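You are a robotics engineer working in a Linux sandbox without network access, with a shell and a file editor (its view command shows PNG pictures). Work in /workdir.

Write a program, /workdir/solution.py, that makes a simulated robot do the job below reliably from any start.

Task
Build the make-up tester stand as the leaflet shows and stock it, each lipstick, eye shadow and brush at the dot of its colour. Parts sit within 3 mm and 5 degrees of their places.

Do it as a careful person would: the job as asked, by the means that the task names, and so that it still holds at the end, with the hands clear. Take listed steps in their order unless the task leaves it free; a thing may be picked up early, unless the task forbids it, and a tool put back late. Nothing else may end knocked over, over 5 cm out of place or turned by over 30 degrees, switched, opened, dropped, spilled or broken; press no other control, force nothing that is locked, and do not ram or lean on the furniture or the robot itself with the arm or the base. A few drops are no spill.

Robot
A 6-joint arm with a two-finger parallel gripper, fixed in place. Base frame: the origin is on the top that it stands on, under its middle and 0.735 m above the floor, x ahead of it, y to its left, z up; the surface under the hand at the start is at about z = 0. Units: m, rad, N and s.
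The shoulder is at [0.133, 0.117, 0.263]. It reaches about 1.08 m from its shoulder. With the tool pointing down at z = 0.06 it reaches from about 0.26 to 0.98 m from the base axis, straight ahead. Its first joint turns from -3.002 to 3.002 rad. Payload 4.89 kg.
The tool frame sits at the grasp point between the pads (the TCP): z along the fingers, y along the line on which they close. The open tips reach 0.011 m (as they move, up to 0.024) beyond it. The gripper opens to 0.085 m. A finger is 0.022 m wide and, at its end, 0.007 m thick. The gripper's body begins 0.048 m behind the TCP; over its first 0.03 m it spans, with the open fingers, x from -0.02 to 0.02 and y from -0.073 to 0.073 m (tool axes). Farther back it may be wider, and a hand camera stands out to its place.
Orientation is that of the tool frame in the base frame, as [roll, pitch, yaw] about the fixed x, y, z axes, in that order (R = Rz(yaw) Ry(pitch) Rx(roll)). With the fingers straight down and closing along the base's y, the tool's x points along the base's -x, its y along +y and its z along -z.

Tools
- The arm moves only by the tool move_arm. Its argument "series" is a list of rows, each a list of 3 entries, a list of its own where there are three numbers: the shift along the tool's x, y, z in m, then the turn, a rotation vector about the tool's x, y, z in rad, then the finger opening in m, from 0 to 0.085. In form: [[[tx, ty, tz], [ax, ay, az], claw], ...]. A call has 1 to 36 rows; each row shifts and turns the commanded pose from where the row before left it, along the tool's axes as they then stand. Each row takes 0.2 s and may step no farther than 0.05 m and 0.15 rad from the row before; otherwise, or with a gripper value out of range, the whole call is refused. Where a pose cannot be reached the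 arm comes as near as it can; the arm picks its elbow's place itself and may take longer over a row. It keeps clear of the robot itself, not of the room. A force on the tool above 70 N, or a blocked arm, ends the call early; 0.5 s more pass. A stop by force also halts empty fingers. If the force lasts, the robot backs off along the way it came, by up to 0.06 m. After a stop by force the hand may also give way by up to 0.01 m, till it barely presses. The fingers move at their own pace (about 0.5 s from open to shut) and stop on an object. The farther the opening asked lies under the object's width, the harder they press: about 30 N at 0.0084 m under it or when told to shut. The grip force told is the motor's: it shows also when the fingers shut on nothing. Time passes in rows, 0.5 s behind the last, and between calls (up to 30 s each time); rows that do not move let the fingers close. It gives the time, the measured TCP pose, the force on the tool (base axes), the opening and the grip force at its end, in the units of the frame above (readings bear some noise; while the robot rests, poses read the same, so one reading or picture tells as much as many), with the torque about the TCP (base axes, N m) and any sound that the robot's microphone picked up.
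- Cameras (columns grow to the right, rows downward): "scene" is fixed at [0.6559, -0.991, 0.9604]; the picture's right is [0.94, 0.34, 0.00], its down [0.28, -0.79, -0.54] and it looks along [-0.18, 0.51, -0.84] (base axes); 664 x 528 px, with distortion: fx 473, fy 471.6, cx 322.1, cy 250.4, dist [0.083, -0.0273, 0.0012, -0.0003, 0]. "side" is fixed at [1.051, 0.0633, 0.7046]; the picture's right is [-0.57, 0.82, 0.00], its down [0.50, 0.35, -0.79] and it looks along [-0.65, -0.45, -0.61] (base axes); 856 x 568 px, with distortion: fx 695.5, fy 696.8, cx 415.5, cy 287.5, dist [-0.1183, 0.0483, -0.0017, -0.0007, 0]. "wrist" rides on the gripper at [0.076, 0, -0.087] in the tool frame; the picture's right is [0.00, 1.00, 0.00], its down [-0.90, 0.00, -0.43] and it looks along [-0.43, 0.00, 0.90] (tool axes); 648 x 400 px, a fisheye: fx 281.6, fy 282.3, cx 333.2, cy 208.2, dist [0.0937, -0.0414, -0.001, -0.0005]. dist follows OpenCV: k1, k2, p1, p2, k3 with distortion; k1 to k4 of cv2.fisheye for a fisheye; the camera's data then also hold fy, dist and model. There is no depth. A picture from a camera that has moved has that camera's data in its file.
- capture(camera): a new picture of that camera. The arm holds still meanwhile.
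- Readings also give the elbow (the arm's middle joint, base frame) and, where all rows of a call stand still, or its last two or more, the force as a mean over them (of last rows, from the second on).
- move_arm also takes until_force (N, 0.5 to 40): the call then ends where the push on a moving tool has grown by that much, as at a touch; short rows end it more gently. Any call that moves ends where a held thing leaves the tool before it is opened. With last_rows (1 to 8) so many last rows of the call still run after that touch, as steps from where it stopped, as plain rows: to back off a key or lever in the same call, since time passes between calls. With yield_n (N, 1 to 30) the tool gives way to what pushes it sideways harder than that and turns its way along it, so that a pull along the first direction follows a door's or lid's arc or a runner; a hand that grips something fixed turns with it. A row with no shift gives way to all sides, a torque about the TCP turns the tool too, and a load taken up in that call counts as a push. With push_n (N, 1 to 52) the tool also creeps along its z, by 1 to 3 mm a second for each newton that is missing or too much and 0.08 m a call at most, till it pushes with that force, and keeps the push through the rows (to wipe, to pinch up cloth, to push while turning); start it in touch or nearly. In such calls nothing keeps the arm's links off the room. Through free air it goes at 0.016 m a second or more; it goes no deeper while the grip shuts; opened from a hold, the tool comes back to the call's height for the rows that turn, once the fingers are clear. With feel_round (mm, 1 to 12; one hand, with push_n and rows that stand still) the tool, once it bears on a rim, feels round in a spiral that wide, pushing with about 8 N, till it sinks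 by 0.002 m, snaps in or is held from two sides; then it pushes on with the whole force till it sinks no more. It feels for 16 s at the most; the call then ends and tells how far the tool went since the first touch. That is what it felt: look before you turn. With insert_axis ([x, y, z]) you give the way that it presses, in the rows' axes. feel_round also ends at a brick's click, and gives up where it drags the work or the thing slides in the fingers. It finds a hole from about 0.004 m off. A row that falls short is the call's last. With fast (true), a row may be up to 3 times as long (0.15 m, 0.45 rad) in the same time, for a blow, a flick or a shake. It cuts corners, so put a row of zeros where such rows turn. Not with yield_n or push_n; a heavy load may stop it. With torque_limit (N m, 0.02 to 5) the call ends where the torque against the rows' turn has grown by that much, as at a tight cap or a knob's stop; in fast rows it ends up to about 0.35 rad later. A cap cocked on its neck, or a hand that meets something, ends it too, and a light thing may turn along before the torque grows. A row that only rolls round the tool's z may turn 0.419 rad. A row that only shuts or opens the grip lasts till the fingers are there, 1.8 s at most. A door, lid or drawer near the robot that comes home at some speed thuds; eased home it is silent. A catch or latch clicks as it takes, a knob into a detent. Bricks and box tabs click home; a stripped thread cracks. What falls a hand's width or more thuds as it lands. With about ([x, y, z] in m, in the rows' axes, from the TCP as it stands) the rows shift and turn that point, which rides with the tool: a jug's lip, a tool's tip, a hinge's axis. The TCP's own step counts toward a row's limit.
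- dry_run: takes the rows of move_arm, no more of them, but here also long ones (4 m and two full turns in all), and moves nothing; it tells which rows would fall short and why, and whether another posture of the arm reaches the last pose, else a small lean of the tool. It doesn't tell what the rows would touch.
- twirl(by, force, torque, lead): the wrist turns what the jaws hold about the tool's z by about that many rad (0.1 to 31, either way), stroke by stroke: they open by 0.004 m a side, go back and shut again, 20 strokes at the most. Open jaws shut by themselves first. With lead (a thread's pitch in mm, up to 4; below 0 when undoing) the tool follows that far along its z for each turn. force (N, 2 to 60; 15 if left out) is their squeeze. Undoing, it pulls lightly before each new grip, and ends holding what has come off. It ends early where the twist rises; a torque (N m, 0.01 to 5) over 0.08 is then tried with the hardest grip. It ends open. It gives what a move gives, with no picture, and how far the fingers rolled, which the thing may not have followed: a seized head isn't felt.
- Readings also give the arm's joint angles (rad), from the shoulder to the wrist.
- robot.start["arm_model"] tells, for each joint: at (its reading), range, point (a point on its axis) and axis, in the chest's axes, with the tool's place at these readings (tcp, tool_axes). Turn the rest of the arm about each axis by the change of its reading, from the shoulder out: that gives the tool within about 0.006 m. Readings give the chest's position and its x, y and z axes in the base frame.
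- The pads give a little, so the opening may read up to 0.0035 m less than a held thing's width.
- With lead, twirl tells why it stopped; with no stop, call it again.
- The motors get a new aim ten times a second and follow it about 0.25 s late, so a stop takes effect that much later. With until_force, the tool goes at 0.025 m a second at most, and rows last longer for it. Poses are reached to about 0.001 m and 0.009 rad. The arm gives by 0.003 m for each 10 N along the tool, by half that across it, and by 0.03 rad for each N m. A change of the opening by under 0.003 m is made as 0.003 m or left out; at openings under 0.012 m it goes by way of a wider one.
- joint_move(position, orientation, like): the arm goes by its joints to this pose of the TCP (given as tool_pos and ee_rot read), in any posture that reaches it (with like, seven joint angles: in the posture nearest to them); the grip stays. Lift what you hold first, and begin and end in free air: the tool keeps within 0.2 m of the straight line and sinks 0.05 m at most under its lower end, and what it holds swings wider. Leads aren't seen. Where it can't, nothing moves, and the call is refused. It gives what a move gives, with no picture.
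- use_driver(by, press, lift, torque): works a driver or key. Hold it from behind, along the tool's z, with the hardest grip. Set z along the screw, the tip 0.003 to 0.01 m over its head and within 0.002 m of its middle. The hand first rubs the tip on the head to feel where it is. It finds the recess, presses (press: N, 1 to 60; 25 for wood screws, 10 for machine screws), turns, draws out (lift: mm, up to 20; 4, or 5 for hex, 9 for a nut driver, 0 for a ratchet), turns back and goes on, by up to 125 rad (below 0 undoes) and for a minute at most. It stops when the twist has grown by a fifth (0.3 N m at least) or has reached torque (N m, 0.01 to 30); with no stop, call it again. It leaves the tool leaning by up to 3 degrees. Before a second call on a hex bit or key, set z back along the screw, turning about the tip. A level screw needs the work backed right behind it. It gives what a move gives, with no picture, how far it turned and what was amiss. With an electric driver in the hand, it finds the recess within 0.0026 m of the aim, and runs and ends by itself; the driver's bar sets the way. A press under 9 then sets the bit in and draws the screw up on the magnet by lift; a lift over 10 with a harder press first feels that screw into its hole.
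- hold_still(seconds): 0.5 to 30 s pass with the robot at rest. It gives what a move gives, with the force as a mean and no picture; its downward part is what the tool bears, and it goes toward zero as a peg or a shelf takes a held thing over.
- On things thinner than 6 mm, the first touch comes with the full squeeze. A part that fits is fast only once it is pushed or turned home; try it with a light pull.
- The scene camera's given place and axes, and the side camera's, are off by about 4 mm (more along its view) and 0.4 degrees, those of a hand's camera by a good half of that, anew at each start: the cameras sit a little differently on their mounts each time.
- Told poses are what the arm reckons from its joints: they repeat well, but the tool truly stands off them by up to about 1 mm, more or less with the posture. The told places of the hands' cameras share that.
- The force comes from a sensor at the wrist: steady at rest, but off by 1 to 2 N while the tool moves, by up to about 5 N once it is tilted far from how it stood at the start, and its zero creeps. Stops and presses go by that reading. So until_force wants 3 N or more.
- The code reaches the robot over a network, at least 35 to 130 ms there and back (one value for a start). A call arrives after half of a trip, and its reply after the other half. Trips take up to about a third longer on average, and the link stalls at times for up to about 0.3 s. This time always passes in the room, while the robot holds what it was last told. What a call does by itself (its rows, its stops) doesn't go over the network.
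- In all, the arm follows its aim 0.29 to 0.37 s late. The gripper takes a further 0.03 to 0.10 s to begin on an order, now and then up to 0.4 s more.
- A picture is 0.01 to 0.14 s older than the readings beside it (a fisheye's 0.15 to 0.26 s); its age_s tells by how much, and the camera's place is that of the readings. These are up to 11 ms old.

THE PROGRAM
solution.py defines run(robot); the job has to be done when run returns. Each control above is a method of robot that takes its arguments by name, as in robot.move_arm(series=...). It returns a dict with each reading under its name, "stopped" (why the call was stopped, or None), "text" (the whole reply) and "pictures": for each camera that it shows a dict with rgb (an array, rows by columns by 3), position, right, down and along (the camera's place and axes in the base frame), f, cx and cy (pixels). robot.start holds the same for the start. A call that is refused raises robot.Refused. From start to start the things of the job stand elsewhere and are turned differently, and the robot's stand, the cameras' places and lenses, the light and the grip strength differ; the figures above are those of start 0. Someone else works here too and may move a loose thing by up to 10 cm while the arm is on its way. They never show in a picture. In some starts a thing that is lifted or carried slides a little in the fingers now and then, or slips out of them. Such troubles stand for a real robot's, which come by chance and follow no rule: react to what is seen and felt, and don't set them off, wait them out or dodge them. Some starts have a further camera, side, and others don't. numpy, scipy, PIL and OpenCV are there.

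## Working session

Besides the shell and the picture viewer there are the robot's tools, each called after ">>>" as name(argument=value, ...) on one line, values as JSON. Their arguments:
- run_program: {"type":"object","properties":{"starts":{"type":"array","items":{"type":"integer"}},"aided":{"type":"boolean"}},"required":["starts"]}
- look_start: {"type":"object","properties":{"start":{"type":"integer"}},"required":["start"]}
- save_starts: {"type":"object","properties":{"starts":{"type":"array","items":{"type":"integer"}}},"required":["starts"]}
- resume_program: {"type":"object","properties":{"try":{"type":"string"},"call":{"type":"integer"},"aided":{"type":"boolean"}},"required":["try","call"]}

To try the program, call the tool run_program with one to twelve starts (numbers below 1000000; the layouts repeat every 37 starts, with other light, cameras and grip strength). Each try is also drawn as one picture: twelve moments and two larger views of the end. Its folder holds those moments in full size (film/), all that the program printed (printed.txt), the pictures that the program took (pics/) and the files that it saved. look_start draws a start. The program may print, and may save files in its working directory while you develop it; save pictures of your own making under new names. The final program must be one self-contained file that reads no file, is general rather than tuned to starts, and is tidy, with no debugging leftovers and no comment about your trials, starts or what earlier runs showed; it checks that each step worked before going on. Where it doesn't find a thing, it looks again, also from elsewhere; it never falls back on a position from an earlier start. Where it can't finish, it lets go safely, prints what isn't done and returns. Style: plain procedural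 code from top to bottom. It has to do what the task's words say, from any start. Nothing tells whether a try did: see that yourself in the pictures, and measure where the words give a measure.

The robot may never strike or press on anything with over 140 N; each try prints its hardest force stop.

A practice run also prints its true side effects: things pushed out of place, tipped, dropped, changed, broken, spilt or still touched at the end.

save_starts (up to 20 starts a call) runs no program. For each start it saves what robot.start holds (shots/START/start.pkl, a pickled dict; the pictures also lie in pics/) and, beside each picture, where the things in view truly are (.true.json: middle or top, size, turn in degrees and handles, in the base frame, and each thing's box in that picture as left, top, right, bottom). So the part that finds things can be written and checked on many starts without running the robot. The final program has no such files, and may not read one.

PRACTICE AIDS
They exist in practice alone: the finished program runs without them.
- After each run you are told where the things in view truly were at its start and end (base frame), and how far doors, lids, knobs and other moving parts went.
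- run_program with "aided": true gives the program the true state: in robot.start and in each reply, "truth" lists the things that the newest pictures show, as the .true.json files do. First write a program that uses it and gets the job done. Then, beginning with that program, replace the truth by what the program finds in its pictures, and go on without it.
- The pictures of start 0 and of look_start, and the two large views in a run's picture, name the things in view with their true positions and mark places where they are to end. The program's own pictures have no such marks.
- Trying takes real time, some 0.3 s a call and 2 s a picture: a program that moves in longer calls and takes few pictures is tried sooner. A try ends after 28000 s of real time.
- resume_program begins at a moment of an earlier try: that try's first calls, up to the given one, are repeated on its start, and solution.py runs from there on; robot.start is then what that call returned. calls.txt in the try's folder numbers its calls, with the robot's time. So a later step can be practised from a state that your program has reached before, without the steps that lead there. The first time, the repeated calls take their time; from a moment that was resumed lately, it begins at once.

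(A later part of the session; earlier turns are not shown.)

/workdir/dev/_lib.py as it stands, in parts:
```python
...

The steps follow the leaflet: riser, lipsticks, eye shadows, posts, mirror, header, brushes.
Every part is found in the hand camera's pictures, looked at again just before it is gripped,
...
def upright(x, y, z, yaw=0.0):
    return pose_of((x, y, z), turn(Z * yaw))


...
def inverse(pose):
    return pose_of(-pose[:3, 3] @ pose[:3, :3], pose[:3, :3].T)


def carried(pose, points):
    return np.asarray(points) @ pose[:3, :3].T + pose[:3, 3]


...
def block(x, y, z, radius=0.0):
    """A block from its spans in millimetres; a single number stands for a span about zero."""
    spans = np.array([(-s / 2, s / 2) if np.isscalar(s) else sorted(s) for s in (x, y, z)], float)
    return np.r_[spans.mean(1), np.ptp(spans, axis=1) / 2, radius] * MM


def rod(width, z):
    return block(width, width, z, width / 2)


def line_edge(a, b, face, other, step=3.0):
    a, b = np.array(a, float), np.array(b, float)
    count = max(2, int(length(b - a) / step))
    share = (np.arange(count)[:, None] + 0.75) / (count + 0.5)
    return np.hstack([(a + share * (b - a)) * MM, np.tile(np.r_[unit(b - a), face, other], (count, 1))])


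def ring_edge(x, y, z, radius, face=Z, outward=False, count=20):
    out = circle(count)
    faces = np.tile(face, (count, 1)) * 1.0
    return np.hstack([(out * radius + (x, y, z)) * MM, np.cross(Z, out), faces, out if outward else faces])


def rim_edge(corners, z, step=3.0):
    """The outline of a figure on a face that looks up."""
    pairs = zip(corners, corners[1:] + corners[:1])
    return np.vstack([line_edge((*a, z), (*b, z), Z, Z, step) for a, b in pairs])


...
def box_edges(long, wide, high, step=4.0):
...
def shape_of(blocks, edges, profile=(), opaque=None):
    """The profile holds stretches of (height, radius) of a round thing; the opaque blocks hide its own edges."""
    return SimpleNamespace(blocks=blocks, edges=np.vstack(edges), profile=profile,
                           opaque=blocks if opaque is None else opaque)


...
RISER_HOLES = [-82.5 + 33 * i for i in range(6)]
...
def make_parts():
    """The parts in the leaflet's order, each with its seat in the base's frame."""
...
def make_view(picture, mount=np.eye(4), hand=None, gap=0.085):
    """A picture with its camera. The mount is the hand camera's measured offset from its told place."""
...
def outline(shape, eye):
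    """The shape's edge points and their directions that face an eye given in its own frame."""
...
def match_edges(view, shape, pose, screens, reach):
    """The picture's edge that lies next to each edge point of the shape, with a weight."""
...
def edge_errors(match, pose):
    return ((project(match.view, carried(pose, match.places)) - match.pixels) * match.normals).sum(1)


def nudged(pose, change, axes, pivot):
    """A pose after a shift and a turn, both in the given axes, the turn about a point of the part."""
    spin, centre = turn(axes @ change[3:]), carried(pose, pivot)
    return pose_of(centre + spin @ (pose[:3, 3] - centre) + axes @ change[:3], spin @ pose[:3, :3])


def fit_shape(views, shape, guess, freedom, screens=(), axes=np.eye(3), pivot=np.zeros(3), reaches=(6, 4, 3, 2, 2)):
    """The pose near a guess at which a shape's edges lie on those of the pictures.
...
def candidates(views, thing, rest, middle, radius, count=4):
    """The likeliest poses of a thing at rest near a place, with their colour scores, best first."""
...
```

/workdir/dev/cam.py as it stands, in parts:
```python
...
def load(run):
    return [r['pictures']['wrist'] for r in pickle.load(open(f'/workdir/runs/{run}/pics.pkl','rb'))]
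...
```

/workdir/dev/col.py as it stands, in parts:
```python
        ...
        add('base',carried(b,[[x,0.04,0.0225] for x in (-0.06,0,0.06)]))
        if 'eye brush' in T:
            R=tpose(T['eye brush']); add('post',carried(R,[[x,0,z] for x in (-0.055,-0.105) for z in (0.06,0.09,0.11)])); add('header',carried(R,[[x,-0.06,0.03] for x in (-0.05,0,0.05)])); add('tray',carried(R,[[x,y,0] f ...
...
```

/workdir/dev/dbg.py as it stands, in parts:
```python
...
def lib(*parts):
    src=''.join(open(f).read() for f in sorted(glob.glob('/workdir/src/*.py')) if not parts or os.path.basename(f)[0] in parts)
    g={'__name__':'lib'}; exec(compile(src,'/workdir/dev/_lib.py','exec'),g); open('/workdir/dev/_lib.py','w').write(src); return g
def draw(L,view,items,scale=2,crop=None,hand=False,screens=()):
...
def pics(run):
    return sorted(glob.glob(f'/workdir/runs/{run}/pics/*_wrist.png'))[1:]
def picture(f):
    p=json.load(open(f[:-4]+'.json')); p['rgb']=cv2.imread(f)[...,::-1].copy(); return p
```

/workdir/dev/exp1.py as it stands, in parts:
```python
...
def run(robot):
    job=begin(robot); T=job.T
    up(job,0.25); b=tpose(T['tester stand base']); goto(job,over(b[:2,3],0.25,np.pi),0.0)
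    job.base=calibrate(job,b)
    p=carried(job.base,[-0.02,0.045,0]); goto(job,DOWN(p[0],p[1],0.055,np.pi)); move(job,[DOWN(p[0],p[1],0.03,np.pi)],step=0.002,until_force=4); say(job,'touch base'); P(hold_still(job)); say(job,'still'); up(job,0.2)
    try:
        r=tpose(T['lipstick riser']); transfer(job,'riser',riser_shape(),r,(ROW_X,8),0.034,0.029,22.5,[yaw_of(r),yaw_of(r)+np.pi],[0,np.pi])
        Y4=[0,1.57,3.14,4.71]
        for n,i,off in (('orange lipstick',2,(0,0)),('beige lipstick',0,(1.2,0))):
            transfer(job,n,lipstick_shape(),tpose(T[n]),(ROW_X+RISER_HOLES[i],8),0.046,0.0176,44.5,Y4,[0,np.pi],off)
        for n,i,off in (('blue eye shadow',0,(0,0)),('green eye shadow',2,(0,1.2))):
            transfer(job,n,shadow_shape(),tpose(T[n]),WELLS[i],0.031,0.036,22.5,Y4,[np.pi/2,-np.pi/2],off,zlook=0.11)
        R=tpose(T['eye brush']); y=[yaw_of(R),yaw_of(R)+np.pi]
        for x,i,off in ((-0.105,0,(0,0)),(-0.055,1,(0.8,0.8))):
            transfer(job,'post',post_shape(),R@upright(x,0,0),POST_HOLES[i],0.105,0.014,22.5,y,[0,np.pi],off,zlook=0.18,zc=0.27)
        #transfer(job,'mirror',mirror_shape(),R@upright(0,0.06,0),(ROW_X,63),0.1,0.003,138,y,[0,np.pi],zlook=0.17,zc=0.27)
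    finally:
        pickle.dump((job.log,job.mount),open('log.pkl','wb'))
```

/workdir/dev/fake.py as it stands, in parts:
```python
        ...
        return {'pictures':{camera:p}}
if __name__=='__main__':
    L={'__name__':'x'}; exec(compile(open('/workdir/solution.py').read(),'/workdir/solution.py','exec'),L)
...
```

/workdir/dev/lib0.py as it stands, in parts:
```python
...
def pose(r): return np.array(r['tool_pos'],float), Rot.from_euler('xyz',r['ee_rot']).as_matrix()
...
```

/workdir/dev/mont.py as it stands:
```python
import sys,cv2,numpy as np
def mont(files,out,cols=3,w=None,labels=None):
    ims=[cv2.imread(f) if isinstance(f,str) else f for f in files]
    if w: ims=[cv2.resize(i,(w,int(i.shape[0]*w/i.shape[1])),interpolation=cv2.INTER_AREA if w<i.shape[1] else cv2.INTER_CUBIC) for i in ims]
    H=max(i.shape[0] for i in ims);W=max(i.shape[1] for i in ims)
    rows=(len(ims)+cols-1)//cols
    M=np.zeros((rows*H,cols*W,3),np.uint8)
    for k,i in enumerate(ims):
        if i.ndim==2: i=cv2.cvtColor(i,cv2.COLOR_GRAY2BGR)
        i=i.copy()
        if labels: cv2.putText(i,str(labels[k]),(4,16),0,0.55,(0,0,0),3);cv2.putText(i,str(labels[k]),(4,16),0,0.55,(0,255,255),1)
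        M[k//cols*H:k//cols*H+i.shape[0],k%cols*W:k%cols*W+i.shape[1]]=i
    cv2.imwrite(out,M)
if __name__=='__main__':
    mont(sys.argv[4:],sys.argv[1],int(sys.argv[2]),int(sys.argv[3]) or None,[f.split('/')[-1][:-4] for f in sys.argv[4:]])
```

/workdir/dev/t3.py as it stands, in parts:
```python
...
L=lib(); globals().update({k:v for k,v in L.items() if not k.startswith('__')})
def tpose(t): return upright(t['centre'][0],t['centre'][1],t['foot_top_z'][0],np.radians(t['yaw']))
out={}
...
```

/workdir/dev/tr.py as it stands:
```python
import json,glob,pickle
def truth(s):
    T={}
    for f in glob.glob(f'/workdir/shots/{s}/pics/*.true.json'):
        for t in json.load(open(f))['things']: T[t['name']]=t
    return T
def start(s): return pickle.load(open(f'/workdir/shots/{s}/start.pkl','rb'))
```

View /workdir/v/a.png

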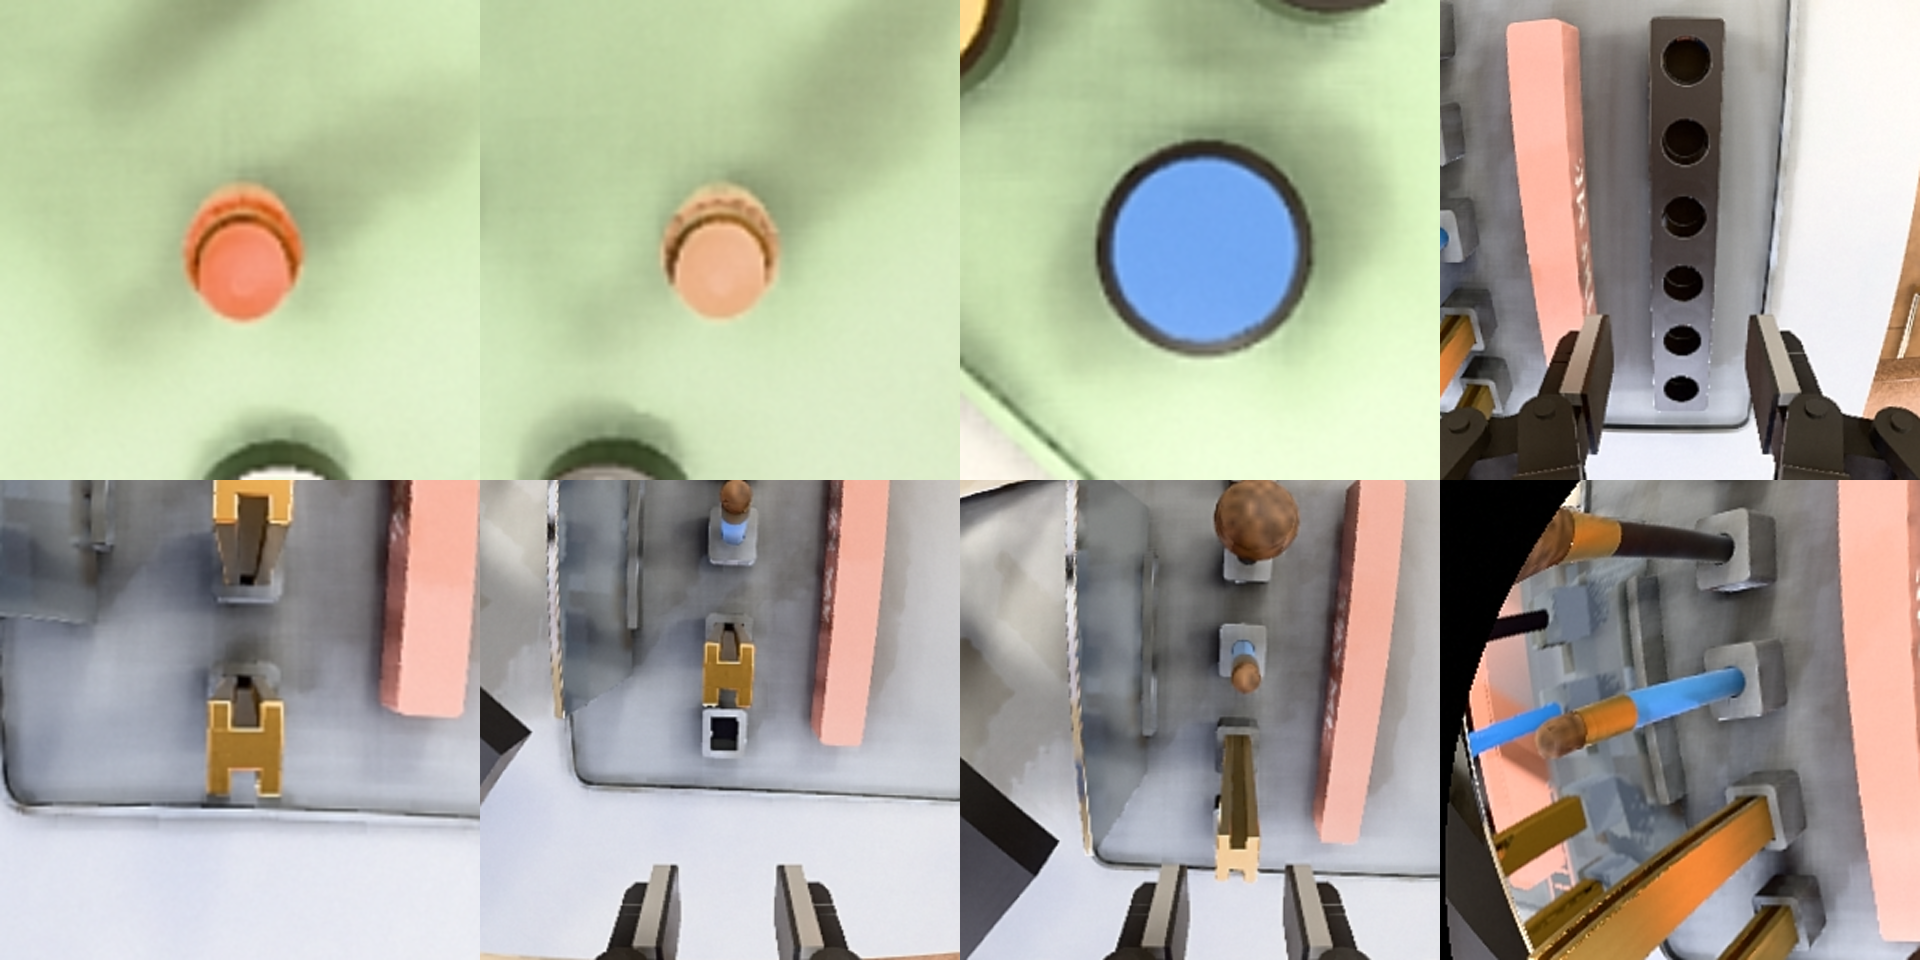

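```bash
cd /workdir; cat > dev/dims.py <<'EOF'
from dbg import *
L=lib(); globals().update({k:v for k,v in L.items() if not k.startswith('__')})
def load006():
    log,mount=pickle.load(open('/workdir/runs/006_start33/log.pkl','rb')); fs=pics('006_start33')
    return lambda i: make_view(picture(fs[i]),mount,log[i][2],log[i][3])
def refine(build,p0,items,names,sig=1.0):
    """items: (views, pose, screens, freedom). Gauss-Newton on dims and poses with edges re-matched."""
    p=np.array(p0,float); poses=[it[1] for it in items]
    for reach in (4,3,2,2,2):
        S=build(*p); rowsJ=[];rowsE=[];rowsW=[]; n=len(p)+6*len(items)
        for k,(views,_,screens,free) in enumerate(items):
            for v in views:
                m=match_edges(v,S,poses[k],screens,reach); e=edge_errors(m,poses[k]); J=np.zeros((len(e),n))
                eye=carried(inverse(poses[k]),v.pose[:3,3])
                from scipy.spatial import cKDTree
                for j in range(len(p)):
                    q=p.copy(); q[j]+=0.02; pl,_=outline(build(*q),eye); d,i=cKDTree(pl).query(m.places)
                    mm=SimpleNamespace(**{**m.__dict__,'places':np.where((d<5e-5)[:,None],pl[i],m.places)}); J[:,j]=(edge_errors(mm,poses[k])-e)/0.02
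                for j in range(6):
                    J[:,len(p)+6*k+j]=(edge_errors(m,nudged(poses[k],np.eye(6)[j]*free[j]*1e-3,np.eye(3),np.zeros(3)))-e)/1e-3
                rowsJ.append(J);rowsE.append(e);rowsW.append(m.weights)
        J=np.vstack(rowsJ);e=np.concatenate(rowsE);w0=np.concatenate(rowsW); x=np.zeros(n)
        for _ in range(6):
            r=e+J@x; w=w0/(1+(r/(0.25*reach))**2)**2; A=J.T@(J*w[:,None])+np.eye(n)*np.r_[np.full(len(p),1/sig**2),np.ones(n-len(p))*4]; x=-np.linalg.solve(A,J.T@(w*e))
        p=p+x[:len(p)]; poses=[nudged(P,x[len(p)+6*k:len(p)+6*k+6]*items[k][3],np.eye(3),np.zeros(3)) for k,P in enumerate(poses)]
    sd=np.sqrt(np.diag(np.linalg.inv(A)))[:len(p)]*0.5
    print(' '.join(f'{a}={b:.2f}({c:.2f})' for a,b,c in zip(names.split(),p,sd)),'share',round(np.mean((np.abs(r)<0.8)*np.minimum(1,2*w0)),2),[np.round(P[:3,3]*1000,1).tolist() for P in poses])
    return build(*p),poses
def lip(r,h,rc,hc,rb,hb,top):
    edges = [ring_edge(0, 0, 0, r, -Z, True), ring_edge(0, 0, h, r, Z, True), ring_edge(0, 0, h, rc, 0 * Z, True), ring_edge(0, 0, hc, rc, Z, True), ring_edge(0, 0, hc, rb, 0 * Z, True)]
    profile = [[(1, r), (h-1, r)], [(h+1, rc), (hc-1, rc)], [(hc+1, rb), (hb, rb)]+[(hb+(top-hb)*np.sin(a),rb*np.cos(a)) for a in (0.4,0.8,1.15,1.5)]]
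    return shape_of([rod(17.6, (0, 38)), rod(14.6, (38, 52)), rod(12, (52, 68)), rod(7, (68, 72))], edges, profile)
def sha(r,h,rd,hd): return shape_of([rod(36, (0, 17))],[ring_edge(0, 0, 0, r, -Z, True, 36), ring_edge(0, 0, h, r, Z, True, 48),ring_edge(0, 0, hd, rd, count=48)], [[(1, r), (16, r)]])
def ris(l,w,h,r): return shape_of([block(200, 30, (0, 28))], [ring_edge(x, 0, h, r, count=24) for x in RISER_HOLES] + [box_edges(l, w, h)])
def pos(a,b,h,g,web):
    side = [(a, -b), (a, -g), (web, -g), (web, g), (a, g), (a, b)]; section = side + [(-x, -y) for x, y in side]
    edges = [rim_edge(section, h, 1.5)]+[line_edge((a * i, b * j, 2), (a * i, b * j, 131), X * i, Y * j) for i in (-1, 1) for j in (-1, 1)]
    return shape_of([block(18, 14, (0, 133))], edges)
def hea(l,w,h): return shape_of([block(198,22,(0,31))],[box_edges(l,w,h)])
def mir(l,w,h): return shape_of([block(154,3,(0,100))],[box_edges(l,w,h)])
if __name__=='__main__':
    V=load006(); F=np.array([0.003,0.003,1e-5,1e-5,1e-5,1e-5]); FY=np.array([0.003,0.003,1e-5,1e-5,1e-5,0.03]); FT=np.array([0.003,0.003,1e-5,0.01,0.01,0.03])
    vs=[V(i) for i in (11,12,18,19,25,26,32,33)]; T=truth(33)
    def tp(n): t=T[n]; return upright(*t['centre'][:2],t['foot_top_z'][0],np.radians(t['yaw']))
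    refine(lip,[8.8,38,7.3,52,6,62,72],[(vs[:2],tp('orange lipstick'),(),F),(vs[:4],tp('beige lipstick'),(),F)]+[(vs,tp(n+' lipstick'),(),F) for n in ('pink','brown','purple')],'r h rc hc rb hb top')
    refine(sha,[18,17.5,15,18],[(vs[:6],tp('blue eye shadow'),(),F)]+[(vs,tp(n+' eye shadow'),(),F) for n in ('green','teal','yellow','grey')],'r h rd hd')
    refine(ris,[200.3,30.3,28.3,9.6],[([V(4),V(5)],tp('lipstick riser'),(),FY)],'l w h r')
    R=tp('eye brush'); hold=[(R@upright(x,0,0),[block(26,26,(0,21))]) for x in (-0.105,-0.055,0,0.05,0.1)]
    S,P=refine(pos,[9,7,134,2.8,4],[([V(39),V(40)],R@upright(-0.105,0,0),hold,FT),([V(4),V(5),V(39),V(40)],R@upright(-0.055,0,0),hold,FT)],'a b h g web')
    for p in P: print(carried(inverse(R),p[:3,3])*1000)
    h=make_parts()[15]; vv=[V(i) for i in (4,5,6,39,40)]; g=candidates(vv,h,h.rests[0],R[:3,3],0.15)[0][1]; g[2,3]=0.004
    g=fit_shape(vv,h.shape,g,[0.008,0.008,1e-4,1e-4,1e-4,0.05],reaches=(9,6,4,3)).pose
    S,P=refine(hea,[198.3,22.3,32.3],[(vv,g,(),FY)],'l w h',3)
    S2,P2=refine(mir,[154.3,3,102.3],[(vv,R@upright(0,0.06,0),(),FT)],'l w h',3); print(carried(inverse(R),P2[0][:3,3])*1000,P2[0][:3,2])
    mont([draw(L,v,[(S,P[0]),(S2,P2[0])],3,(960,760)) for v in (vv[0],vv[3],V(46),V(47))],'/workdir/v/a.png',2)
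EOF
python3 dev/dims.py
```

```text
r=8.57(0.02) h=40.47(0.12) rc=7.23(0.02) hc=52.52(0.10) rb=5.97(0.03) hb=61.42(0.35) top=71.28(0.31) share 0.72 [[757.3, 276.1, 4.0], [695.1, 202.5, 4.0], [629.5, 261.0, 4.0], [686.8, 295.8, 4.0], [609.1, 167.1, 4.0]]
r=17.68(0.01) h=17.15(0.04) rd=15.23(0.01) hd=17.43(0.04) share 0.89 [[810.3, 160.6, 4.0], [816.9, 283.2, 4.0], [697.3, 124.1, 4.0], [766.6, 111.3, 4.0], [753.9, 180.6, 4.0]]
l=198.92(0.23) w=29.34(0.08) h=26.97(0.12) r=9.22(0.03) share 0.87 [[361.2, -310.3, 4.0]]
a=8.88(0.04) b=6.59(0.03) h=133.44(0.07) g=2.61(0.06) web=3.34(0.07) share 0.63 [[204.6, -290.9, 4.0], [238.2, -254.8, 4.0]]
[-1.04900967e+02 -1.47309290e+00  1.10869494e-06]
[-5.56091044e+01  1.17483880e+00 -1.51154435e-05]
l=197.21(0.21) w=22.58(0.05) h=34.22(0.12) share 0.7 [[321.5, -266.7, 4.1]]
l=154.73(0.10) w=0.01(0.10) h=103.42(0.09) share 0.51 [[239.6, -175.4, 4.0]]
[5.18343763e-01 5.73028149e+01 8.08593585e-05] [0.0018816  0.01705067 0.99985286]
```

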